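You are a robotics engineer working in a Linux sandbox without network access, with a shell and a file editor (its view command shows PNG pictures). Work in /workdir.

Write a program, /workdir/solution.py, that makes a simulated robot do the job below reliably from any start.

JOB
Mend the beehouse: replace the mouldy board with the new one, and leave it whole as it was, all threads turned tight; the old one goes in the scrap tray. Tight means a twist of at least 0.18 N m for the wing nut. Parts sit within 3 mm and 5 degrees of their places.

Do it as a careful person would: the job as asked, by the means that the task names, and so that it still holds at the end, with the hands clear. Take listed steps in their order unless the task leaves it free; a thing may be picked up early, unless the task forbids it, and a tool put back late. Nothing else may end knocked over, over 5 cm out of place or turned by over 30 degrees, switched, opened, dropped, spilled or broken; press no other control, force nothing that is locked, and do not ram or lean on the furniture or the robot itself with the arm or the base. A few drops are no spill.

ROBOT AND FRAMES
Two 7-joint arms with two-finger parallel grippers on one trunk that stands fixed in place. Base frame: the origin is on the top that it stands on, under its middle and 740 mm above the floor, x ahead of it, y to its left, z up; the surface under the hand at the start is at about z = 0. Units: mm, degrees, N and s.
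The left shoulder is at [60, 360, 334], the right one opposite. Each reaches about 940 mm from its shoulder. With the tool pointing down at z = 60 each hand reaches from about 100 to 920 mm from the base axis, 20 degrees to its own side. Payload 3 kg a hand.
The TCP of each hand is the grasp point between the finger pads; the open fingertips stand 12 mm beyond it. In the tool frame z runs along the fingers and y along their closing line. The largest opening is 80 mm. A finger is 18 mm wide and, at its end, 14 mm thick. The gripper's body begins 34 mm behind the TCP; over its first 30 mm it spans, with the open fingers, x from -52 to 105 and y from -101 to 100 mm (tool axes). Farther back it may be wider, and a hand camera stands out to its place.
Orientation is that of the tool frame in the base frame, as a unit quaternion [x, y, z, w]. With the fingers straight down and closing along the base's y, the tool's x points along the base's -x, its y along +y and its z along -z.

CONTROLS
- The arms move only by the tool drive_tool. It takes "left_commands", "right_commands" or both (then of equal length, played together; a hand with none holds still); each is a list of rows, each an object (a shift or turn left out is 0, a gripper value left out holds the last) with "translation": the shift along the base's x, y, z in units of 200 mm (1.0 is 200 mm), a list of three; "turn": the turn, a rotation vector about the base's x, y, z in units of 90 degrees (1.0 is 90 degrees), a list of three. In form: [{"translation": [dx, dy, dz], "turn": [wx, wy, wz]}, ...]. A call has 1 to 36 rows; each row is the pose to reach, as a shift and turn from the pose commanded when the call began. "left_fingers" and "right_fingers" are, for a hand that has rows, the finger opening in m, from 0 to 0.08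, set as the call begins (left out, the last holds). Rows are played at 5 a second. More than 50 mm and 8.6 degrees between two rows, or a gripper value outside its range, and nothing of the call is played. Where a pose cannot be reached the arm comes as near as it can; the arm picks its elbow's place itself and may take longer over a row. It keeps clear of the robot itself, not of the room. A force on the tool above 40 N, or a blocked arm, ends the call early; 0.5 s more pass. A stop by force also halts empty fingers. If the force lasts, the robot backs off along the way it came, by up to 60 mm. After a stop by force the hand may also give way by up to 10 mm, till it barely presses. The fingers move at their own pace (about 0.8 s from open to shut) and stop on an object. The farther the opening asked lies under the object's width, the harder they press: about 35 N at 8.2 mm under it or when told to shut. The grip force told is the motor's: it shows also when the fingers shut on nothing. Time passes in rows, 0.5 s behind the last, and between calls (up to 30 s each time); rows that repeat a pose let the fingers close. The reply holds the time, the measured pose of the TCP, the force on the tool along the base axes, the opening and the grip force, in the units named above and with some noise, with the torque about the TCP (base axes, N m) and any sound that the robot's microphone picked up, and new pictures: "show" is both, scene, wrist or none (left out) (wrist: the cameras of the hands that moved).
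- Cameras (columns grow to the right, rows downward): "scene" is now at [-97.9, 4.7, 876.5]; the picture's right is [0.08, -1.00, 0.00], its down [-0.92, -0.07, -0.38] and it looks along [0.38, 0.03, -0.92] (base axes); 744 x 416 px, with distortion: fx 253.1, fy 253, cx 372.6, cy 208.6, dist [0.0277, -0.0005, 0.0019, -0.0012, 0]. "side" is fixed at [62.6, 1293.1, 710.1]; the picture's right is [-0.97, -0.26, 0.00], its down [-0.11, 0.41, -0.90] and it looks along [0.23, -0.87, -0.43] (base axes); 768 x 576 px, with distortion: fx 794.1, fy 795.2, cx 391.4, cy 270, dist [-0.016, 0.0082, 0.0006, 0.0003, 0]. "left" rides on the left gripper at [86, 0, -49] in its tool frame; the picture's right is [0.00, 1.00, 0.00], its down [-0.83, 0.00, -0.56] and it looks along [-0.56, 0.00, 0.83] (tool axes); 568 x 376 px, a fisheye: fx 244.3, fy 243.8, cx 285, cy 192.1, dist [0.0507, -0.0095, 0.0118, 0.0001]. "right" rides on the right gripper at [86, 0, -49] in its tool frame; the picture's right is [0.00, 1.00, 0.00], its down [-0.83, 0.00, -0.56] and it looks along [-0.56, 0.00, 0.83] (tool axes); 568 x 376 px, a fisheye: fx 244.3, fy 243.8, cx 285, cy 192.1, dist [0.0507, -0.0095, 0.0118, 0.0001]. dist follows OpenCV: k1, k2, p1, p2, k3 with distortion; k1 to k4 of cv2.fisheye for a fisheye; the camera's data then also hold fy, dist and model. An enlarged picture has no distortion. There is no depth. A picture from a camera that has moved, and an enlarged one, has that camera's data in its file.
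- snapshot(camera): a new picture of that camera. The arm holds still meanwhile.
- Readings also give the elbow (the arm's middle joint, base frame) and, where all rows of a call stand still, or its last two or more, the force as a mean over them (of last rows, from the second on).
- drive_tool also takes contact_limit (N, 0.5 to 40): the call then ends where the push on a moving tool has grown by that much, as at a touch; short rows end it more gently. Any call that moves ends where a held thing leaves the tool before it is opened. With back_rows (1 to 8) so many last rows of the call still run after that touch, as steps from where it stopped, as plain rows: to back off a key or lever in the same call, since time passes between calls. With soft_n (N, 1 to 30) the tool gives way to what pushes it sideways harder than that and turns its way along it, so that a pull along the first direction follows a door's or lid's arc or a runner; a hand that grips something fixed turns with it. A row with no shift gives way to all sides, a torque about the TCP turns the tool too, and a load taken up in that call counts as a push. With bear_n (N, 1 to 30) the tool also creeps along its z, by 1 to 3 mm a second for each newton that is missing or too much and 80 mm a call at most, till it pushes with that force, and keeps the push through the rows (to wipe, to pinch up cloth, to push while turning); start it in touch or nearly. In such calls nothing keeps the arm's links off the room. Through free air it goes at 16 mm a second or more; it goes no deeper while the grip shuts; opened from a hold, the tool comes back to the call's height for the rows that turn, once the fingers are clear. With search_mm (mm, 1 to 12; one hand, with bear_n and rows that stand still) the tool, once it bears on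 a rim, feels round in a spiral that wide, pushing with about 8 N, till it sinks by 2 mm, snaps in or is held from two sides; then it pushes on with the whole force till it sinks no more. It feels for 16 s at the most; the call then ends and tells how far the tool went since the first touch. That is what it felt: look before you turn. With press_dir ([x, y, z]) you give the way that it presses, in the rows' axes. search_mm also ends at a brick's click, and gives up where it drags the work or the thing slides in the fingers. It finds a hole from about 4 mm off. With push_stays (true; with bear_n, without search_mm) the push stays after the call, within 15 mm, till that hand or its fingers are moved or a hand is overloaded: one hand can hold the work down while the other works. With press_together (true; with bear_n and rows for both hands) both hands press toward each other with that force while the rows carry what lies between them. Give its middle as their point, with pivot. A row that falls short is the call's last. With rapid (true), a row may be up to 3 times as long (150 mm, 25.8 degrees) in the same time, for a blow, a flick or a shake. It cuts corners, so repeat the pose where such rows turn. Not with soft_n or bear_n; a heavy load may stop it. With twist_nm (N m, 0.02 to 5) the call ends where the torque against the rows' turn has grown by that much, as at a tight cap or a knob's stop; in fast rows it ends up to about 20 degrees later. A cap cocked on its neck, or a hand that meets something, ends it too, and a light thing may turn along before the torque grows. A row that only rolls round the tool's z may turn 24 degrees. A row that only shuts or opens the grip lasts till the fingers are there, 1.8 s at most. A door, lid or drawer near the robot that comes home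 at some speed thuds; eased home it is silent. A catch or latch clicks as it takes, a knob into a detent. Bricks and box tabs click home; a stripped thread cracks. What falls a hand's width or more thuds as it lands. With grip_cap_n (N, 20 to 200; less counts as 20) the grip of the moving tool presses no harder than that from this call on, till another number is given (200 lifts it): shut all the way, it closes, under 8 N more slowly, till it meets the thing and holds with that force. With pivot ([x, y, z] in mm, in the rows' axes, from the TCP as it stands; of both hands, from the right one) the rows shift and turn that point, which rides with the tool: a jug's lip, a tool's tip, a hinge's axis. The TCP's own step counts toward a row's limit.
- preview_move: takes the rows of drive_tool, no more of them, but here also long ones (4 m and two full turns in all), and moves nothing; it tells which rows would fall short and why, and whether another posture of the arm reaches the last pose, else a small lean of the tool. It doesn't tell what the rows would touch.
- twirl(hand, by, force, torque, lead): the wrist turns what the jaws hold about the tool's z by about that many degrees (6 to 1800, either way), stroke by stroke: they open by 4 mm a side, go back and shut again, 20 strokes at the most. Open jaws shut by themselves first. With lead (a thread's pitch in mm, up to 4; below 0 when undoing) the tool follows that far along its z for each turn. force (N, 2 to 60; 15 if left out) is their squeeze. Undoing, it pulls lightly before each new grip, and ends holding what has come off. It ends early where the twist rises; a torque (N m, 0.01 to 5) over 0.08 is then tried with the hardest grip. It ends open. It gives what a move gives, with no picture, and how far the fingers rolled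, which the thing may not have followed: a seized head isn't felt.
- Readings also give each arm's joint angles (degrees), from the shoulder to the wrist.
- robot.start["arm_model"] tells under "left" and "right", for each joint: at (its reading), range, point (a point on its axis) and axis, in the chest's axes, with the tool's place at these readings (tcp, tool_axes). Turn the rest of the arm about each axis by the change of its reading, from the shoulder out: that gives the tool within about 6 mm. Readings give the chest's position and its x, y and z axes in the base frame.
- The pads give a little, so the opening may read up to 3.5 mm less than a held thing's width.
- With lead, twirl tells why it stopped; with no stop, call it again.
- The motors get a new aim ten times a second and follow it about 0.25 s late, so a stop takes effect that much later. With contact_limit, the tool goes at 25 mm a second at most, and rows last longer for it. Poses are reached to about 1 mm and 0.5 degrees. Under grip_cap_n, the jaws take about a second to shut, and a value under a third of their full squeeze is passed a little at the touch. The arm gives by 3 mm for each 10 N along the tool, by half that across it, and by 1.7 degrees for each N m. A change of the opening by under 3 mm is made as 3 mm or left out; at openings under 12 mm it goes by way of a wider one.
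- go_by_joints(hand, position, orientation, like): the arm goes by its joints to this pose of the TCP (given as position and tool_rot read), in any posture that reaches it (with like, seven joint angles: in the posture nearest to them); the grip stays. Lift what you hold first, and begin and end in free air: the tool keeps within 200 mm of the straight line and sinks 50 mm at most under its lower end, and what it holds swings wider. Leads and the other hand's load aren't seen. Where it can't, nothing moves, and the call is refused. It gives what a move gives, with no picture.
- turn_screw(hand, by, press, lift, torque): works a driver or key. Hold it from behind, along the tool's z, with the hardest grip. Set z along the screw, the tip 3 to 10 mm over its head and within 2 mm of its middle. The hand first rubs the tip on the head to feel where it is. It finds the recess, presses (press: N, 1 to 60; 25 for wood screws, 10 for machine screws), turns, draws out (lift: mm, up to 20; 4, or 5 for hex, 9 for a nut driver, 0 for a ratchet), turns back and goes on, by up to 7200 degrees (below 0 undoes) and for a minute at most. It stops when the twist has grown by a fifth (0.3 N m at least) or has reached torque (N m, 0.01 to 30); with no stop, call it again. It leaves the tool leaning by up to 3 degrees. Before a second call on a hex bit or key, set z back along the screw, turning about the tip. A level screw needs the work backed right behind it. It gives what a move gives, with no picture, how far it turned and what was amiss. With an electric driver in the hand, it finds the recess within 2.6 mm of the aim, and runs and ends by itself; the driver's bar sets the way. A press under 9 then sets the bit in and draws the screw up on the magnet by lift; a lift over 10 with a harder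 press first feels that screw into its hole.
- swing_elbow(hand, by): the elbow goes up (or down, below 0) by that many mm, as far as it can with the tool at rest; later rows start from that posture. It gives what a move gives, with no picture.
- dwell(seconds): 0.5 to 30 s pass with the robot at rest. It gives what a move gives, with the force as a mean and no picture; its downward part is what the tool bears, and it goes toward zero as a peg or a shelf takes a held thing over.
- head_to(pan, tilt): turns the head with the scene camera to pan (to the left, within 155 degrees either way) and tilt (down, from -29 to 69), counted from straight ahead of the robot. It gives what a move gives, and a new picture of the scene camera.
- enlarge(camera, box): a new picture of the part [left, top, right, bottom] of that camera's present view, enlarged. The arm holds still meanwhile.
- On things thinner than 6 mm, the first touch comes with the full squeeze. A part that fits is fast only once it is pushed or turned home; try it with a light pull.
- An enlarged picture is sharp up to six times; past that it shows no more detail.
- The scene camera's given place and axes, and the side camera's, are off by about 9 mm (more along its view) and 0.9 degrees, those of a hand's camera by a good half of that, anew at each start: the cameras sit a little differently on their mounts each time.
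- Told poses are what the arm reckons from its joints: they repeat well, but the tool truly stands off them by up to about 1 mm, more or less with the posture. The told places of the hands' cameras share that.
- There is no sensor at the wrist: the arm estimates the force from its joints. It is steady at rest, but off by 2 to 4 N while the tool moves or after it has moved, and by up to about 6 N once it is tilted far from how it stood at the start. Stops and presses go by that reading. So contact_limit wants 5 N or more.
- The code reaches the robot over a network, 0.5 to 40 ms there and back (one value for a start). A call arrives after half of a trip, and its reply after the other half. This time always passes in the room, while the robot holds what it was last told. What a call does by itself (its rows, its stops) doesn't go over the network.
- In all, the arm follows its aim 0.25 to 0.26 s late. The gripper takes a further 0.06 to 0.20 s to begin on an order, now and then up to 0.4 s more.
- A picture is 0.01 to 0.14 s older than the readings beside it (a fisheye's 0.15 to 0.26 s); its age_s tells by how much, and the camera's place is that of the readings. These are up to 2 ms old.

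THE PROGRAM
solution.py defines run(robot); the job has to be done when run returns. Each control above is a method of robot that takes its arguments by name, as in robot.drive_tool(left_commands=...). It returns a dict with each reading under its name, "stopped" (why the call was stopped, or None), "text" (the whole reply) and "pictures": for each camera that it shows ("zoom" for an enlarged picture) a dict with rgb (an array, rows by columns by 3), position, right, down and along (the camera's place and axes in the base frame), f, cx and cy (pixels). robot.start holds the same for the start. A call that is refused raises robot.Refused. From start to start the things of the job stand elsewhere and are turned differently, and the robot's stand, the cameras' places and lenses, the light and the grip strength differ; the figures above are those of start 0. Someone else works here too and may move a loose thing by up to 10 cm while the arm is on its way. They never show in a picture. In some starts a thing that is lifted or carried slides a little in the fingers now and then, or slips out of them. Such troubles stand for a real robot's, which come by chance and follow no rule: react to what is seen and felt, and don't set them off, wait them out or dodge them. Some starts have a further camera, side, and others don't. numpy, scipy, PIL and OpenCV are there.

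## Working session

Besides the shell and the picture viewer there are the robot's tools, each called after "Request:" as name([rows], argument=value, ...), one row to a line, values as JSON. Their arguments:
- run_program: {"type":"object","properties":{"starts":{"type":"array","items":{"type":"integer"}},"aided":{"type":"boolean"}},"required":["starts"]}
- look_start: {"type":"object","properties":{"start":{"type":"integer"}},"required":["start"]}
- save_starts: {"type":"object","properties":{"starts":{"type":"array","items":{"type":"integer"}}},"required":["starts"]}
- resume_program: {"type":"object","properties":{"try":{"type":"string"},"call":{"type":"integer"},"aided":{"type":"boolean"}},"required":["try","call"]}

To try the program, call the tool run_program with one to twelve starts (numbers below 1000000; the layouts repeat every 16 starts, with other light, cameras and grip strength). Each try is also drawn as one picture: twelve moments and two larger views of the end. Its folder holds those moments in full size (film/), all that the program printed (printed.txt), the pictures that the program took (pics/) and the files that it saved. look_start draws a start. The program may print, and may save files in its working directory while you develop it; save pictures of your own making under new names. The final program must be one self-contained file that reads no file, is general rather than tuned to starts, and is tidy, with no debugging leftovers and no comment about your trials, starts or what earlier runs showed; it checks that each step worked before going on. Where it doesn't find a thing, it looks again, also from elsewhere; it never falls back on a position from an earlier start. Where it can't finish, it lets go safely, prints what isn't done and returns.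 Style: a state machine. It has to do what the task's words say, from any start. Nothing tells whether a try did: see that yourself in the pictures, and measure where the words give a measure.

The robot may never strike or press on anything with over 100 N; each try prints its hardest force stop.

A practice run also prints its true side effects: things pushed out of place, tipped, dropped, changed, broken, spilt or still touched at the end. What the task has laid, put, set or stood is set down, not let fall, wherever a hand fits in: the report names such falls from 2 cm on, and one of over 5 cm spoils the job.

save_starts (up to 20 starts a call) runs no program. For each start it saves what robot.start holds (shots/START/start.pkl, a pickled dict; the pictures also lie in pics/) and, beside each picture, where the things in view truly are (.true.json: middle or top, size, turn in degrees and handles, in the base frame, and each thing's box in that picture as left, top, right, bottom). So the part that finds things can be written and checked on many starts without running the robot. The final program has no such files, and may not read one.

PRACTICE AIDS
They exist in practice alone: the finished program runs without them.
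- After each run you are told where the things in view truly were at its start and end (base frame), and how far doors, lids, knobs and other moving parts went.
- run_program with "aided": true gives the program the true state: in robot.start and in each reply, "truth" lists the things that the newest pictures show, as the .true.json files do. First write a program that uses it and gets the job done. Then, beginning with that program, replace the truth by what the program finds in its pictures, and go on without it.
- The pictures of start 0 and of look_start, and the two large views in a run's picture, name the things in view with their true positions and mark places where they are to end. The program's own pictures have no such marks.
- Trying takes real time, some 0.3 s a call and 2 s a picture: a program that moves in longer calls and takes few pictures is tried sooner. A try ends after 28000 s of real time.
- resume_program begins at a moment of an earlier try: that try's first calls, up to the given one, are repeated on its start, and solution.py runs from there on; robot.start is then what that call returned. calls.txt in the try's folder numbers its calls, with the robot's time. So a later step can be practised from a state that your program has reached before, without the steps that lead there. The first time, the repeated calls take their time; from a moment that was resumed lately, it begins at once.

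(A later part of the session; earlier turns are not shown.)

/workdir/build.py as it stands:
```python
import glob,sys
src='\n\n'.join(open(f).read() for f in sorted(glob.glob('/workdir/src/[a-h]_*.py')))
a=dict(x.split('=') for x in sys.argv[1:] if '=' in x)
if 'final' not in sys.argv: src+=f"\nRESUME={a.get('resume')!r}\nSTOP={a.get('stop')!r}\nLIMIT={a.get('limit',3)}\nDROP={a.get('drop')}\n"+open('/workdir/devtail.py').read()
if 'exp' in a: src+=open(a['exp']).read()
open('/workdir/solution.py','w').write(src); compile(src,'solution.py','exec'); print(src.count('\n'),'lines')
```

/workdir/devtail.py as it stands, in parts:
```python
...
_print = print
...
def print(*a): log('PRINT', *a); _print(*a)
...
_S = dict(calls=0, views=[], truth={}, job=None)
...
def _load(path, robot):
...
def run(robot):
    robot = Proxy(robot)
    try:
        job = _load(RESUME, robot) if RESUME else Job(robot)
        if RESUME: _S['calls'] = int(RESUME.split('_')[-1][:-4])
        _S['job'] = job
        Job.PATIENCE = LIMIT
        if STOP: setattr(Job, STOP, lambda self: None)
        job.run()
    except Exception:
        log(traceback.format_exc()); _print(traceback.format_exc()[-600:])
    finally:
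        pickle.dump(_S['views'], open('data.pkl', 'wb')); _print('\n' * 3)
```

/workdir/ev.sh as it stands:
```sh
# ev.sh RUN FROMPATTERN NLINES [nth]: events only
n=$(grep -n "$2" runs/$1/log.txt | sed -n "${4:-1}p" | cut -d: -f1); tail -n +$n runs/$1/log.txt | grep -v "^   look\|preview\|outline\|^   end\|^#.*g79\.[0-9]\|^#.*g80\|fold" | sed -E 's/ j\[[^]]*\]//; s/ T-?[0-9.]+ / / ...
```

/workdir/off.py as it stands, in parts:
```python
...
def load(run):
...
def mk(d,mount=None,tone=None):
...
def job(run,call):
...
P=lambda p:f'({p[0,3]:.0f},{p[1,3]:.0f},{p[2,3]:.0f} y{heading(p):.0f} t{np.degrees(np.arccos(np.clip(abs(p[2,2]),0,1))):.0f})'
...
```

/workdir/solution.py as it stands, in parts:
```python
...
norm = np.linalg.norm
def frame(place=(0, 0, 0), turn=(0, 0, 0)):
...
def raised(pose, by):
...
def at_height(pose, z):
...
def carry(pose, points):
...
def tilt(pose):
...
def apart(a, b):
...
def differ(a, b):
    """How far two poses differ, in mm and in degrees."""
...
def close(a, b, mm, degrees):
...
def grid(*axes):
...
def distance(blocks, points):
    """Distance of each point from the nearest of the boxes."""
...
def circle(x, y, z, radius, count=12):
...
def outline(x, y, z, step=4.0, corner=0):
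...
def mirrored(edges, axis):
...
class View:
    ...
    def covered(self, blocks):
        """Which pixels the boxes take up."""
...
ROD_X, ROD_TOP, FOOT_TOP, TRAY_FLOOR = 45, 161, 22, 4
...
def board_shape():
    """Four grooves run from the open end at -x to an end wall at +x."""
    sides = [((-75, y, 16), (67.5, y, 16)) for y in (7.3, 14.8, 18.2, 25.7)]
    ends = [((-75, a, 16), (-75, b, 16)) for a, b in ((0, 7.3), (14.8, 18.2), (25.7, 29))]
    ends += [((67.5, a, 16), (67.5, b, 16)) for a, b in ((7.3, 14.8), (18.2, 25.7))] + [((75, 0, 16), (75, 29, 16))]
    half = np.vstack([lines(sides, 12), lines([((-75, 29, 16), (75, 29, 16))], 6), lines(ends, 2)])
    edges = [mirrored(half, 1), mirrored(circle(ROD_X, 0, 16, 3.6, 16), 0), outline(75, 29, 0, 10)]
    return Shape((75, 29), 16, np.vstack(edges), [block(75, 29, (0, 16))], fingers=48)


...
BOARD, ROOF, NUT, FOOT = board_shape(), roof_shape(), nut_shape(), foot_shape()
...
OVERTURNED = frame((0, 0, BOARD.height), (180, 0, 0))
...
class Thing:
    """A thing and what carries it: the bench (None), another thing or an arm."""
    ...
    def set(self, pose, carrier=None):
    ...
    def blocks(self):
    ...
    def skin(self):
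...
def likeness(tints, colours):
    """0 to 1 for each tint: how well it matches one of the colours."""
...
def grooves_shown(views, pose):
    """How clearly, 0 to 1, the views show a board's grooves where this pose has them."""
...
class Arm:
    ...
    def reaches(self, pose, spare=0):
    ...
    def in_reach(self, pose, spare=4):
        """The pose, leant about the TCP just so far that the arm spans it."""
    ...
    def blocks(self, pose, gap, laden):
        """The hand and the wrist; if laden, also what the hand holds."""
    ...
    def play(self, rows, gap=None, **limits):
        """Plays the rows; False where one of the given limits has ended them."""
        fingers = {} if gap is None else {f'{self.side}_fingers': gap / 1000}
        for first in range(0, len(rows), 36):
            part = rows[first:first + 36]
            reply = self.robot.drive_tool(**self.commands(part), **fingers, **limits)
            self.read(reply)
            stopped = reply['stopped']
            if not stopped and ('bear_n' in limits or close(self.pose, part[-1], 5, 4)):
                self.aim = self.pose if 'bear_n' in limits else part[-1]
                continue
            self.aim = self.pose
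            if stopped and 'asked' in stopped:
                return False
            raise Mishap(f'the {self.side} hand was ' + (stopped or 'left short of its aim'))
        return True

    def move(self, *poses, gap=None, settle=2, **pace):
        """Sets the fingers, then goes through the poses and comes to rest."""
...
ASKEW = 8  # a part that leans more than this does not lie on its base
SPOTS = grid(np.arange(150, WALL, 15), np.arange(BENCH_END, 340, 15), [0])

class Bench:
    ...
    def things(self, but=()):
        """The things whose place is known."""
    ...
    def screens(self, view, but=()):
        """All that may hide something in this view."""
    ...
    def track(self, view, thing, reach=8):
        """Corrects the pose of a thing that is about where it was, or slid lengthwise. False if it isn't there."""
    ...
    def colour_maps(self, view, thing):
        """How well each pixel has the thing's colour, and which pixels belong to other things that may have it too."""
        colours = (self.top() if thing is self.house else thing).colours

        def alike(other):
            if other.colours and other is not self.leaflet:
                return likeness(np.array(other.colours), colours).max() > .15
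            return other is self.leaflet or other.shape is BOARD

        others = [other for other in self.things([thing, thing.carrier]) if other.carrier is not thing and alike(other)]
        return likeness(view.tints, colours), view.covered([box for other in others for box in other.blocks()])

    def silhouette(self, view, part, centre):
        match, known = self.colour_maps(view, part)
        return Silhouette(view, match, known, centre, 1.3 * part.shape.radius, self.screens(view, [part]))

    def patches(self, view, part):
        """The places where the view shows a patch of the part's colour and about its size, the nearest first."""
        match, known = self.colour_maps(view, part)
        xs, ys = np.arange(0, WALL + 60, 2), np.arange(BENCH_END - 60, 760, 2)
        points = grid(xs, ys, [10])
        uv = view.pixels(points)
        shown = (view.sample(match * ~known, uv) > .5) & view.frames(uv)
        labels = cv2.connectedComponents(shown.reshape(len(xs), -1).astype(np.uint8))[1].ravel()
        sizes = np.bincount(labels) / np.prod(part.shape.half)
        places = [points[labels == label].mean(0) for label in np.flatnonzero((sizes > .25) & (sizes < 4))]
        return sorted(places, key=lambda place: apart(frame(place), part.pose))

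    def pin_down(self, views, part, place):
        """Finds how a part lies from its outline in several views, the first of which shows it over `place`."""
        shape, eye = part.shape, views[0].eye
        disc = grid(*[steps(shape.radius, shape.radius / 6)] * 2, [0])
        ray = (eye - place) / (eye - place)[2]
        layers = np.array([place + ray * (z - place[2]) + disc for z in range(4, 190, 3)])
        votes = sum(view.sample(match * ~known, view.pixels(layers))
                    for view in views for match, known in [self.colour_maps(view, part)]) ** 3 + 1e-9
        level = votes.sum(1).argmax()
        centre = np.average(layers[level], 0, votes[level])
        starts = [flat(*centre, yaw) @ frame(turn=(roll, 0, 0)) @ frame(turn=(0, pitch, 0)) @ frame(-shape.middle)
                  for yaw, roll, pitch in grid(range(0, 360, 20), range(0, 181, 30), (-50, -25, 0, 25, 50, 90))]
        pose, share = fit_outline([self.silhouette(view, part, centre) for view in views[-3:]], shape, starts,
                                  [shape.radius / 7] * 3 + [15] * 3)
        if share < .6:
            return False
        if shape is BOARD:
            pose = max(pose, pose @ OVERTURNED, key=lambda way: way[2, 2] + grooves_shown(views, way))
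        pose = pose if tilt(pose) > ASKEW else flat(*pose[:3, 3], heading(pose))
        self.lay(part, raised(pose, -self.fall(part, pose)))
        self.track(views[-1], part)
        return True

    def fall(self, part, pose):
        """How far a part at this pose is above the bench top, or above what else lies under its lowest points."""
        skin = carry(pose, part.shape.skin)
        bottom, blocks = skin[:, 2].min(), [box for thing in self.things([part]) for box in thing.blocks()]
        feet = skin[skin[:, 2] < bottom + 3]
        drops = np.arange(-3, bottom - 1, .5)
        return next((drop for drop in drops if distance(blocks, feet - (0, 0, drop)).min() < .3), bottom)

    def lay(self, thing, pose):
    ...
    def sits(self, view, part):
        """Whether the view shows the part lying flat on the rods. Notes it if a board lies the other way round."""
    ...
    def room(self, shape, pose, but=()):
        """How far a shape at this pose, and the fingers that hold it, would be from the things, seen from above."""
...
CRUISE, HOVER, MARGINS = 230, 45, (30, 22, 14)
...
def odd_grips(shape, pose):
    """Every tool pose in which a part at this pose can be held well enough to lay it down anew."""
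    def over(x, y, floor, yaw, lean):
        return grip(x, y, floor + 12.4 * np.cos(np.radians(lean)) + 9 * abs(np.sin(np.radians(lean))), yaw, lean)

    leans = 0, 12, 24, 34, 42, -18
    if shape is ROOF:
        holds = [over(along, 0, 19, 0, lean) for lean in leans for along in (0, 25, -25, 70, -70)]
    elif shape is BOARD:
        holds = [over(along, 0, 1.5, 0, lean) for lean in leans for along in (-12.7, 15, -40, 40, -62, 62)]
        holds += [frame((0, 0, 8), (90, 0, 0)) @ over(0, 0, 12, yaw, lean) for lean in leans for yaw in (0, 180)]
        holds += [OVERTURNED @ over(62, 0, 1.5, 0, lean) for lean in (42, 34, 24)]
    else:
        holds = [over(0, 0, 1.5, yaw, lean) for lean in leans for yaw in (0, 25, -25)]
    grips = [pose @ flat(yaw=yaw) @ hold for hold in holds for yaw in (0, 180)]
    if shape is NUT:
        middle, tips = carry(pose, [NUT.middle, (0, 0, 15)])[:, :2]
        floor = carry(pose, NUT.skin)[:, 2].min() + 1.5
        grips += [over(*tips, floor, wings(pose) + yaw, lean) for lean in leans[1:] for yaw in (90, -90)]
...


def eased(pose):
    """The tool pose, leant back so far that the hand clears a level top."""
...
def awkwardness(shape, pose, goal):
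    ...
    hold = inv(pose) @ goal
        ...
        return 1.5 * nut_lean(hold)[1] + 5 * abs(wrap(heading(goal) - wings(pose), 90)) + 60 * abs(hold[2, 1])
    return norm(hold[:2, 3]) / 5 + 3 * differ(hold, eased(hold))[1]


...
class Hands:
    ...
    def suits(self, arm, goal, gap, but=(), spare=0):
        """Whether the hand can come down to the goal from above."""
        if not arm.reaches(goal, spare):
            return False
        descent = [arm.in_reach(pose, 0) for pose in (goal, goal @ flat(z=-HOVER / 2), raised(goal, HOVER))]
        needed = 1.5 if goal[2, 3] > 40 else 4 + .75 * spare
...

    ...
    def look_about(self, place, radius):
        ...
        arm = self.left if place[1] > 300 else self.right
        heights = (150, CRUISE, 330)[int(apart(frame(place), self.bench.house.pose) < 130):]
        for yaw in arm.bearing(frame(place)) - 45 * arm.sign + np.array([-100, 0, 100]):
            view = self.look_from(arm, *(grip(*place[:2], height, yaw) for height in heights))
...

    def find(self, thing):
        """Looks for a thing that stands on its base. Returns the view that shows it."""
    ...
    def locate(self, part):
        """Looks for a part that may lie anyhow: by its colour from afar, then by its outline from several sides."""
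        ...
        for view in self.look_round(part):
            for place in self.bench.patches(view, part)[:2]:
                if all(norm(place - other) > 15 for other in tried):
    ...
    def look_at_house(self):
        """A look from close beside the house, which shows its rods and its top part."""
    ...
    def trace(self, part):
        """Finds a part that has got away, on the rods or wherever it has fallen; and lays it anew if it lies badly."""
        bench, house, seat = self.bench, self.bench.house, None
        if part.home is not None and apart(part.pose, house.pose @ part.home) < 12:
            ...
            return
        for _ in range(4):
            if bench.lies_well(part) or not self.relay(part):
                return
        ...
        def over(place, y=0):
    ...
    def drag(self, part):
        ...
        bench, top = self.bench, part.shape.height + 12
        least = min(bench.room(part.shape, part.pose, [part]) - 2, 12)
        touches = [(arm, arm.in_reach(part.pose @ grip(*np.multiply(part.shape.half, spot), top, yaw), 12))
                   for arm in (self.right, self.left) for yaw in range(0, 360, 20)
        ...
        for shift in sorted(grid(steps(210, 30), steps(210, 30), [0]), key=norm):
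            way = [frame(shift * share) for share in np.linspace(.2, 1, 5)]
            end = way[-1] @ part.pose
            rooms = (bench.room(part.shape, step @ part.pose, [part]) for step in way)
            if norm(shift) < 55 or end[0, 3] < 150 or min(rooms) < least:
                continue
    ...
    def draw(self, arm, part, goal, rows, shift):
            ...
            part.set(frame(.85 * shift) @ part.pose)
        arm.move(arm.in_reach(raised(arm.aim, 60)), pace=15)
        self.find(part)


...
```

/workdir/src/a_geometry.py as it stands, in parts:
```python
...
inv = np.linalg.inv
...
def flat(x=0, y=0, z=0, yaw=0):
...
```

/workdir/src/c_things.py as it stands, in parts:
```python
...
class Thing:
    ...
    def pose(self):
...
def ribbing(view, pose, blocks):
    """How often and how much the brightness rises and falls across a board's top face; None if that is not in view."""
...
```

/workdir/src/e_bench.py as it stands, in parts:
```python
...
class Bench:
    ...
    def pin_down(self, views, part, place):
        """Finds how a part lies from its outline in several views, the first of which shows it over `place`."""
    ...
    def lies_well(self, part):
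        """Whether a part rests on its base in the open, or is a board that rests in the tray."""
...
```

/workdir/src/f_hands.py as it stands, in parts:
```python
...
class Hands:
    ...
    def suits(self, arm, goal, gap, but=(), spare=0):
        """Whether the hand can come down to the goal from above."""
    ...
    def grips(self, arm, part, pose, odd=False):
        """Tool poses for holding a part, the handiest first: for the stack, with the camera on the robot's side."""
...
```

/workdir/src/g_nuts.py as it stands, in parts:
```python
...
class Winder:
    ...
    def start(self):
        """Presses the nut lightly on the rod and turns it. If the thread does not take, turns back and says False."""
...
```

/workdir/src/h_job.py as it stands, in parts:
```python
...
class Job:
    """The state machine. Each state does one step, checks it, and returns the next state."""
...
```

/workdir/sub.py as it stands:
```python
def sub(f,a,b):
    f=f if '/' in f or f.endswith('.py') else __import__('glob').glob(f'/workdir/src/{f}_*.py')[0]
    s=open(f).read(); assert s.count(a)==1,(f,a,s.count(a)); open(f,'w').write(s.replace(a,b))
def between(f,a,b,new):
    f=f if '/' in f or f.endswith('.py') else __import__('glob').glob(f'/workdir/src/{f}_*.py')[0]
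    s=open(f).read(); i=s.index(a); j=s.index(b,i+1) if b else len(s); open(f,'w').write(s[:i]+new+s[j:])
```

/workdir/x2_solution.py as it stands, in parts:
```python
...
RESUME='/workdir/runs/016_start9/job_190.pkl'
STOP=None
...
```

View /workdir/v/a.png

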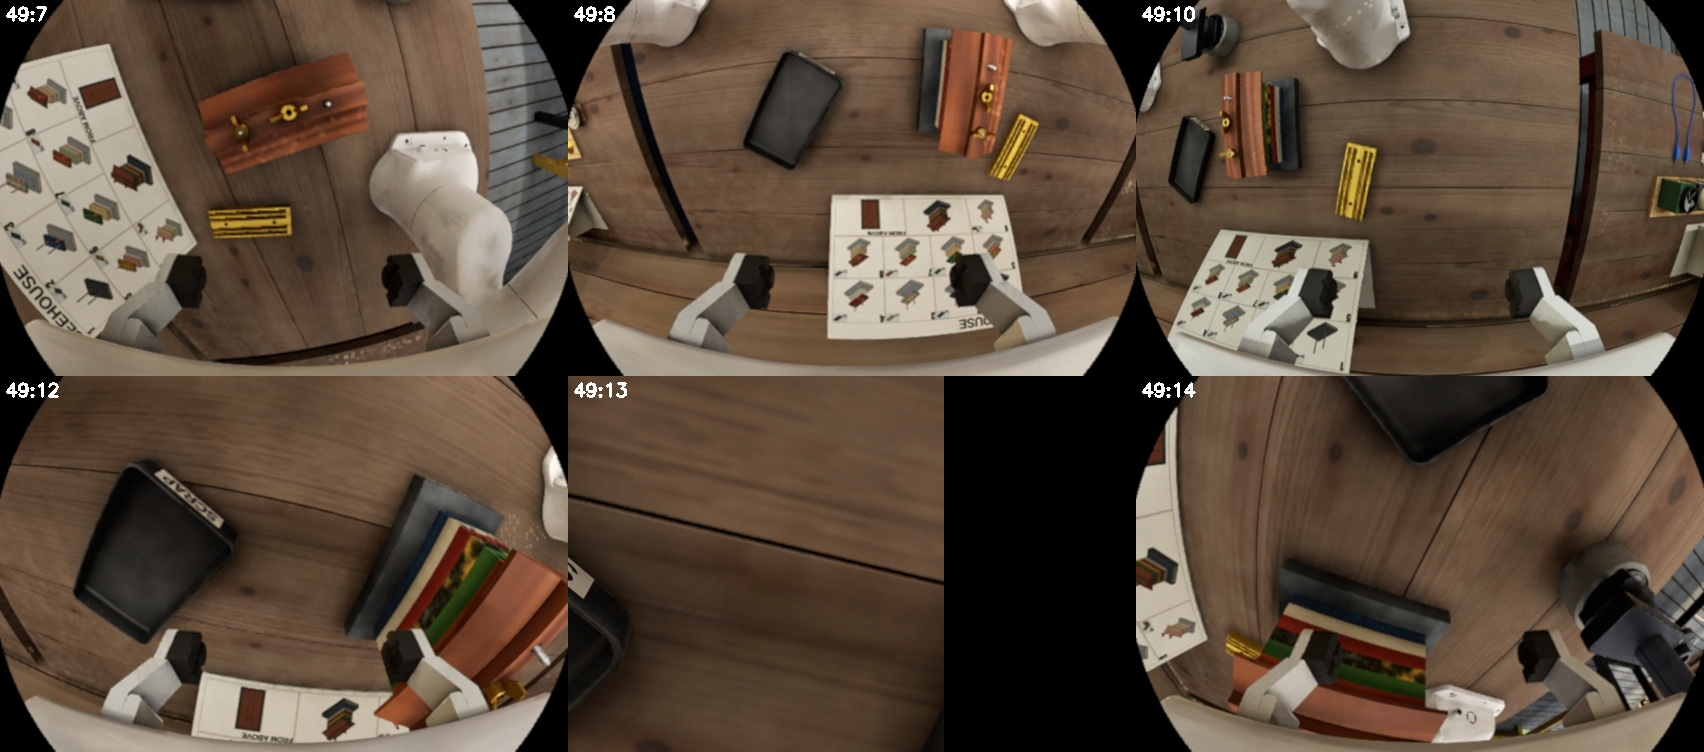

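```bash
cd /workdir && cat t49.py && python t49.py 2>&1 | tail -30; ./ev.sh 029_start51 "DROP new" 40 | cut -c1-130
```

```text
from off import *
J,b,h=job('029_start51',234)
n=b.new; print(P(n.pose),n.pose[2,:3],P(b.house.pose),b.top().name)
for arm in (h.right,h.left):
    for g in h.grips(arm,n,n.pose,True)[:16]:
        ds=[arm.in_reach(p,0) for p in (g,g@flat(z=-HOVER/2),raised(g,HOVER))]
        pts=np.vstack([t.skin() for t in b.things([n])])
        bl=arm.blocks(g,69,False); d=[distance([x],pts).min() for x in bl]
        print(arm.side[0],P(g),(inv(n.pose)@g)[:3,3].round(),arm.reaches(g),b.clearances(arm,ds,69,[n],False).round(1),int(np.argmin(d)))
D=load('029_start51'); ks=[k for k,d in enumerate(D) if d['call'] in (226,227,230,231,278)]
mont([draw(mk(D[k]),carried(n.pose,BOARD.fixed_edges),1) for k in ks][:4],'v/a.png',4,.7)
r (270,39,26 y1 t24) [-13.  -0.  14.] True [0.  3.3 4.9] 3
r (295,39,27 y-179 t27) [13. -0. 16.] True [2.5 8.2 9.3] 3
r (297,39,26 y1 t24) [15. -0. 14.] True [ 2.4 10.6  8.9] 0
r (267,38,27 y-179 t27) [-15.   0.  16.] True [0.  4.7 0. ] 0
r (295,39,28 y-179 t29) [13. -0. 16.] True [0.  7.8 4.2] 9
r (269,38,27 y1 t26) [-13.  -0.  16.] True [0.  4.3 9.9] 3
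r (267,38,28 y-179 t29) [-15.  -0.  16.] True [0.  4.2 9. ] 0
r (297,39,27 y1 t26) [15. -0. 16.] True [ 2.4 10.9  4.2] 0
r (242,39,25 y-179 t24) [-40.   0.  14.] True [ 2.9 10.5  0. ] 3
r (322,40,26 y-179 t24) [40. -0. 14.] True [ 2.2 10.4  0. ] 3
r (242,38,27 y-179 t27) [-40.  -0.  16.] True [ 2.9 10.7  0.6] 3
r (269,38,28 y1 t30) [-13.  -0.  16.] True [0.  4.8 0. ] 3
r (322,40,26 y1 t24) [40. -0. 14.] True [ 2.2 10.4  0. ] 0
r (297,39,28 y1 t30) [15. -0. 16.] True [2.5 8.9 9.7] 0
l (295,39,26 y-179 t24) [13. -0. 14.] True [ 2.4 10.1  9.4] 3
l (267,39,26 y-179 t24) [-15.  -0.  14.] True [0.  3.3 4.4] 0
l (270,39,26 y1 t24) [-13.  -0.  14.] True [0.  3.3 4.9] 3
l (297,39,26 y1 t24) [15. -0. 14.] True [ 2.4 10.6  8.9] 0
l (295,39,27 y-179 t27) [13. -0. 16.] True [2.5 8.2 9.3] 3
l (267,38,27 y-179 t27) [-15.   0.  16.] True [0.  4.7 0. ] 0
l (269,38,27 y1 t26) [-13.  -0.  16.] True [0.  4.3 9.9] 3
l (297,39,27 y1 t26) [15. -0. 16.] True [ 2.4 10.9  4.2] 0
l (295,39,28 y-179 t29) [13. -0. 16.] True [0.  7.8 4.2] 9
l (267,38,28 y-179 t29) [-15.  -0.  16.] True [0.  4.2 9. ] 0
l (242,39,25 y-179 t24) [-40.   0.  14.] True [ 2.9 10.5  0. ] 3
l (322,40,26 y-179 t24) [40. -0. 14.] True [ 2.2 10.4  0. ] 3
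l (322,40,26 y1 t24) [40. -0. 14.] True [ 2.2 10.4  0. ] 0
l (269,38,28 y1 t30) [-13.  -0.  16.] True [0.  4.8 0. ] 3
l (297,39,28 y1 t30) [15. -0. 16.] True [2.5 8.9 9.7] 0
l (242,38,27 y-179 t27) [-40.  -0.  16.] True [ 2.9 10.7  0.6] 3
DROP new board [283.1 39.5 179.9 0.6]
#218 385.9 r n2 [272.6 39.6 206.4] 0 F[-1 -1 2] g0.0 
PRINT Mishap: dropped on purpose
== recover at call 218
> clear right
#219 387.6 r n6 [272.4 39.8 230.1] 0 F[0 0 1] g0.0 
> trace new board
> locate new board
 patches [285.5 44.3]
 track new board True [282.3 44.9 13.1 1.1] err[0.3 -1.3 -0.6 0.1] tilt27
 PIN new board True [282.3 44.9 13.1 1.1] tilt24 err[0.3 -1.3 -0.6 0.1] tilt27
> relay new board
== restack at call 234
> relay new board
> drag new board
#237 434.4 r n16 [334.6 47.7 90.6] 100 F[1 -2 2] g0.0 
 track new board True [282.3 44.9 13.1 1.1] err[0.3 -1.3 -0.6 0.1] tilt27
#239 435.7 r n3 [333.8 47.2 59.3] 100 F[2 0 2] g0.0 
#240 437.3 r n9 [334.2 46.7 45.5] 100 F[1 -2 3] g0.0 row 5 (right touch
#241 445.1 r n36 [388.8 -18.5 44.2] 100 F[-1 1 6] g0.0 
#242 452.8 r n36 [429.7 -92.9 43.9] 100 F[3 0 5] g0.0 
#243 460.1 r n34 [453.9 -162.5 43.3] 100 F[-0 -1 2] g0.0 
#244 461.8 r n6 [453.8 -162.9 103.3] 100 F[1 -2 1] g0.0 
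> find new board
 track new board False [384.3 -133.6 13.1 1.1] err[100.3 -177.8 0.4 1.1] tilt26
 seek [282.0 43.0 0.0 -0.0] 0.83
 track new board True 0.75 [284.5 44.4 0.0 0.3] err[0.5 3.4 -12.0 0.3] tilt26
> relay new board
> drag new board
#250 471.4 r n11 [232.5 29.6 72.5] 100 F[2 -2 2] g0.0 
 track new board False 0.46 [284.5 44.4 0.0 0.3] err[0.5 3.4 -12.0 0.3] tilt26
 seek [282.0 49.0 0.0 5.0] 0.62
 track new board True 0.59,0.58 [290.4 53.9 0.0 0.2] err[6.4 12.9 -12.0 0.2] tilt26
> relay new board
> drag new board
PRINT Mishap: no hand can get at the new board
== recover at call 251
> clear right
#252 505.8 r n19 [232.5 30.0 230.3] 100 F[4 -2 1] g0.0 
> trace new board
```

```bash
cd /workdir && cat > e.py <<'E'
from sub import *
# A
sub('e',"""            pose = max(pose, pose @ OVERTURNED, key=lambda way: way[2, 2] + grooves_shown(views, way))
""","""            pose = max(pose, pose @ OVERTURNED, key=lambda way: max(
                filter(None, (ribbing(view, way, self.screens(view, [part])) for view in views)), default=RIBBED))
""")
sub('e',"""SPOTS = grid(""","""RIBBED = 4  # the grooved face of a board shows more ribbing than this, its underside less
SPOTS = grid(""")
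sub('c',"""    edges = [mirrored(half, 1), mirrored(circle(ROD_X, 0, 16, 3.6, 16), 0), outline(75, 29, 0, 10)]
""","""    holes = [circle(x, 0, z, 3.6, 16) for x in (-ROD_X, ROD_X) for z in (0, 16)]
    edges = [mirrored(half, 1), outline(75, 29, 0, 10), *holes]
""")
# B
between('f',"        bench, house, seat = self.bench, self.bench.house, None","        for _ in range(4):\n            if bench.lies_well","""        bench, house, seat, perched = self.bench, self.bench.house, None, False
        if part.home is not None and apart(part.pose, house.pose @ part.home) < 40:
            seat, view = part.pose if part.carrier is house else house.pose @ part.home, self.look_at_house()
            part.set(seat, house)
            if bench.sits(view, part):
                return
            part.set(at_height(seat, ROD_TOP))
            perched = part.shape is not NUT and bench.track(view, part, 12)
        if not perched:
            self.locate(part)
        if seat is not None and differ(part.pose, seat)[0] < 6 and tilt(part.pose) < ASKEW:
            part.set(seat, house)
            return
""")
sub('f','''"""Finds a part that has got away, on the rods or wherever it has fallen; and lays it anew if it lies badly."""''','''"""Finds a part that has got away: on the rods, on their tips or elsewhere. Lays it anew if it lies badly."""''')
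# C
between('e',"        others = [other for other in self.things([thing, thing.carrier])","    def silhouette(","""        known = np.zeros(view.image.shape[:2], bool)
        for other in sorted(self.things([thing, thing.carrier]), key=Thing.bottom):
            if other.carrier is not thing and (alike(other) or other.carrier is self.house):
                known[view.covered(other.blocks())] = alike(other)
        return likeness(view.tints, colours), known

""")
sub('e',"""        return sorted(places, key=lambda place: apart(frame(place), part.pose))
""","""        aloft = [place + (view.eye - place) * (ROD_TOP - 10) / (view.eye[2] - 10) for place in places]
        places += [place for place in aloft if apart(frame(place), self.house.pose) < 90]
        return sorted(places, key=lambda place: apart(frame(place), part.pose))
""")
sub('e','''"""The places where the view shows a patch of the part's colour and about its size, the nearest first."""''','''"""Where the view shows patches like the part, on the bench or on top of the house; the nearest first."""''')
sub('e',"""        drops = np.arange(-3, bottom - 1, .5)
        return next((drop for drop in drops if distance(blocks, feet - (0, 0, drop)).min() < .3), bottom)
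""","""        drops = (drop for drop in np.arange(-3, min(bottom - 1, 12), .5))
        return next((drop for drop in drops if distance(blocks, feet - (0, 0, drop)).min() < .3), bottom * (bottom < 14))
""")
sub('f',"""        heights = (150, CRUISE, 330)[int(apart(frame(place), self.bench.house.pose) < 130):]
""","""        floor = place[2] + 100 + 60 * (apart(frame(place), self.bench.house.pose) < 130 and place[2] < 100)
        heights = [height for height in (150, CRUISE, 280, 330) if height > floor]
""")
sub('f',"self.bench.patches(view, part)[:2]","self.bench.patches(view, part)[:3]")
# D
sub('f',"""        holds = [over(along, 0, 1.5, 0, lean) for lean in leans for along in (-12.7, 15, -40, 40, -62, 62)]
""","""        alongs = -12.7, 15, -40, 40, -62, 62
        holds = [over(along, 0, floor, 0, lean) for lean in leans for along in alongs for floor in (1.5, 10)]
""")
sub('f',"""    return norm(hold[:2, 3]) / 5 + 3 * differ(hold, eased(hold))[1]
""","""    return np.abs(hold[:3, 3] - shape.middle) @ (.2, .2, 3) + 3 * differ(hold, eased(hold))[1]
""")
sub('f',"""        if not arm.reaches(goal, spare):
            return False
        descent""","""        fingertips = carry(goal, grid((-9, 9), (-gap / 2 - 13, gap / 2 + 13), [12]))
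        if not arm.reaches(goal, spare) or fingertips[:, 2].min() < 0:
            return False
        descent""")
sub('f',"""        least = min(bench.room(part.shape, part.pose, [part]) - 2, 12)
""","""        others, skin = [box for thing in bench.things([part]) for box in thing.blocks()], part.skin()
        least = np.clip(distance(others, skin).min() - 2, 2, 12)
""")
sub('f',"""            way = [frame(shift * share) for share in np.linspace(.2, 1, 5)]
            end = way[-1] @ part.pose
            rooms = (bench.room(part.shape, step @ part.pose, [part]) for step in way)
""","""            way = [frame(shift * share) for share in np.linspace(1 / 6, 1, 6)]
            end = way[-1] @ part.pose
            rooms = (distance(others, carry(step, skin)).min() for step in way)
""")
sub('f',"""        arm.move(arm.in_reach(raised(arm.aim, 60)), pace=15)
        self.find(part)
""","""        arm.move(arm.in_reach(raised(arm.aim, 60)), pace=15)
        (self.find if tilt(part.pose) < ASKEW else self.locate)(part)
""")
sub('e',"""        drops = (drop for drop in np.arange(-3, min(bottom - 1, 12), .5))
        return next((drop for drop in drops if distance(blocks, feet - (0, 0, drop)).min() < .3), bottom * (bottom < 14))
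""","""        drops = np.arange(-3, min(bottom - 1, 12), .5)
        touches = (drop for drop in drops if distance(blocks, feet - (0, 0, drop)).min() < .3)
        return next(touches, bottom if bottom < 14 else 0)
""")
sub('d',"""            if not stopped and ('bear_n' in limits or close(self.pose, part[-1], 5, 4)):
                self.aim = self.pose if 'bear_n' in limits else part[-1]
""","""            if not stopped and close(self.pose, part[-1], 5, 4):
                self.aim = part[-1]
""")
E
python e.py && python build.py final && awk 'length>120' solution.py; python t49.py 2>&1 | head -12; cat t44.py | head -30
```

```text
1845 lines
(282,45,13 y1 t24) [0.02 0.41 0.91] (286,119,0 y1 t0) board 3
r (295,39,26 y-179 t24) [13. -0. 14.] True [ 2.4 10.1  9.4] 3
r (267,39,26 y-179 t24) [-15.  -0.  14.] True [0.  3.3 4.4] 0
r (270,39,26 y1 t24) [-13.  -0.  14.] True [0.  3.3 4.9] 3
r (297,39,26 y1 t24) [15. -0. 14.] True [ 2.4 10.6  8.9] 0
r (242,39,25 y-179 t24) [-40.   0.  14.] True [ 2.9 10.5  0. ] 3
r (322,40,26 y-179 t24) [40. -0. 14.] True [ 2.2 10.4  0. ] 3
r (295,39,27 y-179 t27) [13. -0. 16.] True [2.5 8.2 9.3] 3
r (322,40,26 y1 t24) [40. -0. 14.] True [ 2.2 10.4  0. ] 0
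r (267,38,27 y-179 t27) [-15.   0.  16.] True [0.  4.7 0. ] 0
r (242,39,25 y1 t24) [-40.  -0.  14.] True [ 2.9 10.5  0. ] 0
r (269,38,27 y1 t26) [-13.  -0.  16.] True [0.  4.3 9.9] 3
from off import *
S=pickle.load(open('surv.pkl','rb'))
ims=[];labs=[]
G=globals(); _seek=seek
def seek(*a):
    r=_seek(*a); last.append(r[1]); return r
_m=Bench.match
def m(s,*a):
    r=_m(s,*a); last.append(r); return r
Bench.match=m
for st,(r,f,D) in sorted(S.items()):
    tones(D); d=[d for d in f if abs(d['p'][2]-400)<5][0]
    v=mk(d); b=Bench(); tb=truebench(d); out=''
    for n in ('house','leaflet','tray','new'):
        last=[]; t=getattr(b,n); ok=b.spot(v,t); tt=getattr(tb,n)
        out+=f" | {n} {int(ok)} {np.round(last,2)} "+(f'{apart(t.pose,tt.pose):.1f}' if ok and tt.offset is not None else P(t.pose) if ok else '')
    print(st,np.array(d['tone']).ravel(),out)
    if st in (16,17,20,29,21,6,22,25):
        im=np.stack([likeness(v.tints,[BLACK]),likeness(v.tints,[YELLOW]),likeness(v.tints,[TERRACOTTA])],-1)+likeness(v.tints,[WHITE])[...,None]*.5
        b.note_bare(v); im=(np.clip(im,0,1)*255).astype(np.uint8)
        for u in v.pixels(SPOTS[b.bare]): cv2.circle(im,tuple(u.round().astype(int).tolist()),0,(90,90,90),-1)
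        ims.append(im); labs.append(r)
mont(ims,'v/a.png',3,1,labs)
```

```bash
cd /workdir && cat > t51.py <<'E'
from off import *
J,b,h=job('029_start51',234)
n=b.new
for arm in (h.right,h.left):
    t=time.time(); ok=[g for g in h.grips(arm,n,n.pose,True) if h.suits(arm,g,69,[n])]
    print(arm.side,len(ok),[(P(g),(inv(n.pose)@g)[:3,3].round().tolist()) for g in ok[:4]],time.time()-t)
J,b,h=job('029_start49',59); D=load('029_start49')
n=b.nuts[0]; n.set(flat(227,165,0,-178)); h.right.held=None
for k in (7,8,10,11,18): print(k,b.patches(mk(D[k]),n))
print(b.pin_down([mk(D[k]) for k in (7,8,10)],n,b.patches(mk(D[7]),n)[0]),P(n.pose),b.lies_well(n))
ok=[g for g in h.grips(h.right,n,n.pose,True) if h.suits(h.right,g,46,[n])]; print(len(ok),[P(g) for g in ok[:3]])
J,b,h=job('029_start54',134); D=load('029_start54'); h.right.held=None
n=b.boards[5]; v=mk(D[21]); seat=b.house.pose@n.home; n.set(seat,b.house); print(b.sits(v,n)); n.set(at_height(seat,ROD_TOP)); print(b.track(v,n,12),P(n.pose),[(t['centre'],t['yaw']) for t in D[21]['truth'] if 'orange' in t['name']],b.lies_well(n))
ok=[g for g in h.grips(h.right,n,n.pose,True) if h.suits(h.right,g,69,[n])]; print(len(ok),[P(g) for g in ok[:3]])
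E
python t51.py; ./ev.sh 029_start46 DROP 14;  ./ev.sh 029_start53 "DROP" 14 2; grep -n "DROP" runs/029_start{46,53}/log.txt
```

```text
right 24 [('(295,36,34 y-179 t24)', [13.0, -0.0, 22.0]), ('(297,36,34 y1 t24)', [15.0, -0.0, 22.0]), ('(295,35,35 y-179 t27)', [13.0, -0.0, 24.0]), ('(220,35,33 y-179 t24)', [-62.0, 0.0, 22.0])] 0.6212491989135742
left 21 [('(295,36,34 y-179 t24)', [13.0, -0.0, 22.0]), ('(297,36,34 y1 t24)', [15.0, -0.0, 22.0]), ('(295,35,35 y-179 t27)', [13.0, -0.0, 24.0]), ('(297,35,35 y1 t26)', [15.0, -0.0, 24.0])] 0.6331818103790283
7 [array([228.18, 166.26, 161.  ]), array([230.43, 180.76,  10.  ]), array([281.21, 155.37, 161.  ]), array([317.19, 162.95,  10.  ])]
8 [array([226.7 , 165.53, 161.  ]), array([252.16, 253.1 ,  10.  ])]
10 [array([229.77, 166.74, 161.  ]), array([213.34, 157.14, 161.  ]), array([279.33, 151.76, 161.  ]), array([214.23,  18.59,  10.  ]), array([190.05,   4.46,  10.  ]), array([287.14,  -3.45,  10.  ])]
11 [array([227.39, 168.99, 161.  ]), array([211.03,  21.85,  10.  ])]
18 [array([227.39, 162.94, 161.  ]), array([278.33, 189.22, 161.  ]), array([226.58, 246.17,  10.  ]), array([201.08, 386.51,  10.  ]), array([350.3 , 350.89,  10.  ]), array([283.  , 428.76,  10.  ])]
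True (228,164,149 y-174 t11) False
74 ['(227,167,163 y-174 t11)', '(227,167,163 y6 t11)', '(227,167,164 y-174 t16)']
False
True (282,119,161 y-0 t0) [([282.0, 120.0, 169.0], -90.0)] False
134 ['(295,119,175 y180 t0)', '(267,119,175 y180 t0)', '(269,119,175 y-0 t0)']
DROP new board [335.4 178.7 213.1 -65.3]
#47 79.2 l n2 [360.1 122.1 241.8] -65 F[1 -2 -1] g0.0 
PRINT Mishap: dropped on purpose
== recover at call 47
> clear left
> trace new board
> locate new board
#49 84.7 l n23 [381.7 818.4 519.8] 55 F[1 -1 0] g0.0 
 patches [346.3 45.8]
 track new board True 0.71 [344.8 32.8 0.0 99.9] err[-0.2 -0.2 0.0 179.9] tilt180
 PIN new board True [344.8 32.8 0.0 99.9] tilt0 err[-0.2 -0.2 0.0 179.9] tilt180
== fetch at call 65
 reserved roof[420.0 -170.0 0.0 75.0] board 6[375.0 -335.0 0.0 150.0] board 5[570.0 -155.0 0.0 45.0] near wing nut[
== unscrew at call 66
DROP board 5 [314.7 139.8 221.5 5.4]
#218 419.9 r n2 [300.6 138.1 244.7] 5 F[0 -2 -0] g0.0 
PRINT Mishap: dropped on purpose
== recover at call 218
> clear right
> trace board 5
> locate board 5
 patches [347.5 52.3]
 track board 5 True 0.72 [345.8 53.4 0.0 -1.3] err[0.8 -0.6 0.0 179.7] tilt180
 PIN board 5 True [345.8 53.4 0.0 -1.3] tilt0 err[0.8 -0.6 0.0 179.7] tilt180
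> relay board 5
> seize left board 5 
#239 457.0 l n28 [408.1 52.3 58.9] -2 F[0 -1 0] g69.6 
 track board 5 True 0.63 [344.4 54.2 0.0 -1.1] err[-0.6 0.2 0.0 179.9] tilt180
runs/029_start46/log.txt:59:DROP new board [335.4 178.7 213.1 -65.3]
runs/029_start46/log.txt:135:DROP near wing nut [191.9 161.8 303.7 -164.9]
runs/029_start53/log.txt:190:DROP roof [332.5 65.2 210.3 3.3]
runs/029_start53/log.txt:293:DROP board 5 [314.7 139.8 221.5 5.4]
```

```bash
cd /workdir && python - <<'E'
from sub import *
sub('/workdir/devtail.py',"""        job = _load(RESUME, robot) if RESUME else Job(robot)
        if RESUME: _S['calls'] = int(RESUME.split('_')[-1][:-4])
""","""        if RESUME:
            miss = lambda j: sum(norm(a.pose[:3, 3] - robot.start[a.side + '_position']) for a in (j.hands.left, j.hands.right))
            path = min(RESUME.split(','), key=lambda p: miss(_load(p, robot)))
            job = _load(path, robot); _S['calls'] = int(path.split('_')[-1][:-4])
        else: job = Job(robot)
""")
sub('/workdir/devtail.py',"""        if STOP: setattr(Job, STOP, lambda self: None)
""","""        if STOP == 'after':
            _rec = Job.recover
            def recover(self): _rec(self); _print('recovered')
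            Job.recover = recover; job.state = job.recover
        elif STOP: setattr(Job, STOP, lambda self: None)
""")
E
R=/workdir/runs; python build.py stop=after limit=6 resume=$R/029_start46/job_47.pkl,$R/029_start49/job_59.pkl,$R/029_start51/job_218.pkl,$R/029_start54/job_134.pkl,$R/029_start53/job_218.pkl
```

```text
1983 lines
```

Request:
resume_program(try="029_start46", call=47, aided=true)

```text
start 46: the program ran to its end; ended at 208 s after 71 calls; force stops 0; side effects: none; picture: runs/030_start46/film.png
truly, at the start (base frame, mm): blue nest board middle [285.0, 220.0, 30.0], turned -90.0 degrees; white nest board middle [285.0, 220.0, 46.0], turned -90.0 degrees; red nest board middle [285.0, 220.0, 62.0], turned -90.0 degrees; new board middle [289.0, 402.0, 8.0], turned -61.0 degrees; green nest board middle [285.0, 220.0, 94.0], turned -90.0 degrees; orange nest board middle [285.0, 220.0, 110.0], turned -90.0 degrees; nest roof middle [285.0, 220.0, 133.0], turned -90.0 degrees; wing nut middle [240.0, 220.0, 158.0], turned -90.0 degrees; wing nut middle [330.0, 220.0, 158.0], turned -90.0 degrees; mouldy board middle [285.0, 220.0, 78.0], turned -90.0 degrees; scrap tray top [230.0, -160.0, 4.0], turned -105.0 degrees; leaflet middle [549.0, 165.0, 133.0], turned -85.0 degrees; slate foot middle [285.0, 220.0, 81.0], turned -90.0 degrees
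truly, at the end (base frame, mm): blue nest board middle [285.0, 220.0, 30.0], turned -90.0 degrees; white nest board middle [285.0, 220.0, 46.0], turned -90.0 degrees; red nest board middle [285.0, 220.0, 62.0], turned -90.0 degrees; new board middle [285.0, -5.0, 8.0], turned 165.0 degrees; green nest board middle [285.0, 220.0, 94.0], turned -90.0 degrees; orange nest board middle [285.0, 220.0, 110.0], turned -90.0 degrees; nest roof middle [285.0, 220.0, 133.0], turned -90.0 degrees; wing nut middle [240.0, 220.0, 158.0], turned -90.0 degrees; wing nut middle [330.0, 220.0, 158.0], turned -90.0 degrees; mouldy board middle [285.0, 220.0, 78.0], turned -90.0 degrees; scrap tray top [230.0, -160.0, 4.0], turned -105.0 degrees; scrap tray middle [230.0, -160.0, 14.0], turned -105.0 degrees; slate foot middle [285.0, 220.0, 81.0], turned -90.0 degrees; leaflet middle [549.0, 165.0, 133.0], turned -85.0 degrees
recovered
```

Request:
resume_program(try="029_start49", call=59, aided=true)

```text
start 49: the program ran to its end; ended at 172 s after 36 calls; force stops 0; side effects: none; picture: runs/031_start49/film.png
truly, at the start (base frame, mm): blue nest board middle [235.0, 170.0, 30.0], turned -90.0 degrees; white nest board middle [235.0, 170.0, 46.0], turned -90.0 degrees; red nest board middle [235.0, 170.0, 62.0], turned -90.0 degrees; new board middle [359.0, 345.0, 8.0], turned 76.0 degrees; green nest board middle [235.0, 170.0, 94.0], turned -90.0 degrees; orange nest board middle [235.0, 170.0, 110.0], turned -90.0 degrees; nest roof middle [235.0, 170.0, 133.0], turned -90.0 degrees; wing nut middle [190.0, 170.0, 158.0], turned -90.0 degrees; wing nut middle [280.0, 170.0, 158.0], turned -90.0 degrees; mouldy board middle [235.0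, 170.0, 78.0], turned -90.0 degrees; scrap tray top [295.0, -125.0, 4.0], turned -122.0 degrees; leaflet middle [583.0, 154.0, 133.0], turned -90.0 degrees; slate foot middle [235.0, 170.0, 81.0], turned -90.0 degrees
truly, at the end (base frame, mm): blue nest board middle [235.0, 169.0, 30.0], turned -89.0 degrees; white nest board middle [235.0, 169.0, 46.0], turned -89.0 degrees; red nest board middle [235.0, 169.0, 62.0], turned -89.0 degrees; new board middle [359.0, 345.0, 8.0], turned 76.0 degrees; green nest board middle [235.0, 169.0, 94.0], turned -89.0 degrees; orange nest board middle [235.0, 169.0, 110.0], turned -89.0 degrees; nest roof middle [235.0, 169.0, 133.0], turned -89.0 degrees; wing nut middle [420.0, 100.0, 10.0], turned 15.0 degrees; wing nut middle [280.0, 169.0, 158.0], turned -89.0 degrees; mouldy board middle [235.0, 169.0, 78.0], turned -89.0 degrees; scrap tray top [295.0, -125.0, 4.0], turned -122.0 degrees; leaflet middle [583.0, 154.0, 133.0], turned -90.0 degrees; slate foot middle [235.0, 169.0, 81.0], turned -89.0 degrees; scrap tray middle [295.0, -125.0, 14.0], turned -122.0 degrees
recovered
```

```bash
cd /workdir; ./ev.sh 030_start46 "== recover" 70 | cut -c1-125; ./ev.sh 031_start49 "== recover" 12
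```

```text
== recover at call 47
> clear left
> trace new board
> locate new board
#49 84.7 l n23 [381.0 818.4 519.7] 55 F[-0 -1 0] g0.0 
 patches [345.7 46.3]
 track new board True [343.9 33.7 16.0 -80.5] err[-1.1 0.7 0.0 -0.5] tilt180
 PIN new board True [343.9 33.7 16.0 -80.5] tilt180 err[-1.1 0.7 0.0 -0.5] tilt180
> relay new board
> seize left new board 
#71 127.5 l n32 [354.1 -27.6 61.1] -80 F[3 -0 0] g69.1 
 track new board True [345.1 31.5 16.0 -80.9] err[0.1 -1.5 0.0 -0.9] tilt180
#73 128.8 l n3 [357.2 -44.2 33.7] -81 F[0 -1 -0] g69.1 
#74 131.3 l n10 [354.8 -29.3 17.4] -81 F[2 -1 2] g69.1 
#75 132.6 l n2 [354.9 -29.4 17.5] -81 F[2 -1 2] g57.6 
#76 134.8 l n8 [354.5 -29.8 62.2] -81 F[3 0 -0] g57.6 
 fit [ 0.6 -0.4 -0.2] [ 0. -0. -0.3] 0.97
 hold new board [46.1 -0.4 42.3] err[0.3 -0.1 0.3 -0.6] tilt180
> bring left 
#79 140.8 l n19 [308.2 -34.5 183.0] 180 F[-0 -2 1] g57.6 
 fit [ 0.3 -0.1 0.4] [ 0. -0.1 0. ] 0.84
 hold new board [46.1 -0.5 42.9] err[0.4 -0.3 0.0 -0.1] tilt90
> set_down left 
#81 144.7 l n16 [309.6 -35.8 138.3] -180 F[-1 -2 3] g57.6 row 14 (left touch
 lower 0.4
#82 146.6 l n6 [309.4 -35.8 183.3] -180 F[-0 -1 0] g69.5 
> locate new board
#85 154.7 l n34 [381.0 818.4 520.1] 55 F[0 1 0] g69.5 
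 patches [309.8 -26. ]
 track new board True [309.3 -34.9 75.1 -177.7] err[0.3 -0.2 0.1 2.3] tilt90
 PIN new board True [309.3 -34.9 75.1 -177.7] tilt90 err[0.3 -0.2 0.1 2.3] tilt90
> relay new board
> seize right new board 
#106 189.7 r n34 [292.7 -35.1 106.9] 2 F[-1 0 -0] g69.1 
 track new board True [309.3 -34.9 75.1 -177.7] err[0.3 -0.2 0.1 2.3] tilt90
#108 191.0 r n3 [275.8 -36.5 77.1] 2 F[-1 -1 0] g69.1 
#109 193.5 r n10 [292.3 -35.9 63.1] 2 F[-2 -0 -0] g69.1 
#110 194.8 r n2 [292.5 -35.9 63.0] 2 F[-1 0 0] g57.6 
#111 196.9 r n8 [292.6 -35.6 107.3] 2 F[-2 1 -1] g57.6 
 fit [ 0.5 0.3 -0.5] [ 0.1 -0.5 -0.1] 0.79
 hold new board [-20.6 -0.3 4.6] err[-0.2 0.5 -0.4 2.1] tilt90
> bring right 
#114 201.8 r n17 [281.6 -17.5 62.2] 75 F[0 -2 -1] g57.6 
 fit [0. 0.1 0.3] [ 0.1 0.1 -0. ] 0.92
 hold new board [-20.4 -0.4 4.4] err[0.1 0.3 0.4 -0.2] tilt2
> set_down right 
#116 205.7 r n16 [281.9 -15.9 18.4] 75 F[0 -1 -0] g57.6 row 14 (right touch
 lower 1.6
#117 207.6 r n6 [281.7 -16.4 63.3] 75 F[-1 -2 -1] g69.5 
 track new board True 1.13 [285.2 -4.2 0.0 -105.1] err[0.2 0.8 0.0 -0.1] tilt0
== recover at call 59
> clear right
> trace near wing nut
 track near wing nut False 0.00 [189.5 170.0 154.5 0.3] err[-39.5 4.0 6.5 -2.7] tilt0
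> locate near wing nut
 patches [228.6 166.4] [254. 178.6] [282. 155.5] [341.6 160.7]
 track near wing nut False 0.54 [226.8 166.3 148.2 4.0] err[-2.2 0.3 0.2 1.0] tilt0
 PIN near wing nut True [226.8 166.3 148.2 4.0] tilt0 err[-2.2 0.3 0.2 1.0] tilt0
> relay near wing nut
> seize left near wing nut 
#83 156.2 l n27 [226.5 166.5 209.3] 4 F[1 -0 0] g45.8 
 track near wing nut True 0.85 [229.8 165.4 148.2 3.3] err[0.8 -0.6 0.2 0.3] tilt0
```

Request:
resume_program(try="029_start51", call=218, aided=true)

```text
start 51: the program ran to its end; ended at 686 s after 232 calls; force stops 0; side effects: none; picture: runs/032_start51/film.png
truly, at the start (base frame, mm): blue nest board middle [285.0, 120.0, 30.0], turned -90.0 degrees; white nest board middle [285.0, 120.0, 46.0], turned -90.0 degrees; red nest board middle [285.0, 120.0, 62.0], turned -90.0 degrees; new board middle [279.0, 360.0, 8.0], turned 136.0 degrees; green nest board middle [285.0, 120.0, 94.0], turned -90.0 degrees; orange nest board middle [285.0, 120.0, 110.0], turned -90.0 degrees; nest roof middle [285.0, 120.0, 133.0], turned -90.0 degrees; wing nut middle [240.0, 120.0, 158.0], turned -90.0 degrees; wing nut middle [330.0, 120.0, 158.0], turned -90.0 degrees; mouldy board middle [285.0, 120.0, 78.0], turned -90.0 degrees; scrap tray top [278.0, -190.0, 4.0], turned -58.0 degrees; leaflet middle [604.0, 224.0, 133.0], turned -91.0 degrees
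truly, at the end (base frame, mm): blue nest board middle [285.0, 118.0, 30.0], turned -90.0 degrees; white nest board middle [285.0, 118.0, 46.0], turned -90.0 degrees; red nest board middle [285.0, 119.0, 62.0], turned -90.0 degrees; new board middle [514.0, -209.0, 8.0], turned 76.0 degrees; green nest board middle [585.0, -94.0, 8.0], turned -30.0 degrees; orange nest board middle [390.0, 281.0, 8.0], turned -60.0 degrees; nest roof middle [420.0, -50.0, 15.0], turned 30.0 degrees; wing nut middle [152.0, -65.0, 10.0], turned 24.0 degrees; wing nut middle [271.0, -25.0, 10.0], turned -82.0 degrees; mouldy board middle [280.0, -190.0, 12.0], turned -58.0 degrees; scrap tray top [278.0, -190.0, 4.0], turned -58.0 degrees; scrap tray middle [278.0, -190.0, 14.0], turned -58.0 degrees; slate foot middle [285.0, 119.0, 81.0], turned -90.0 degrees; leaflet middle [604.0, 224.0, 133.0], turned -91.0 degrees
Mishap: the new board is not where it was
Mishap: the new board is not where it was
Mishap: the left hand was stopped in row 5 (left hand): the held thing left the tool; the commanded pose is now the measured one
recovered
```

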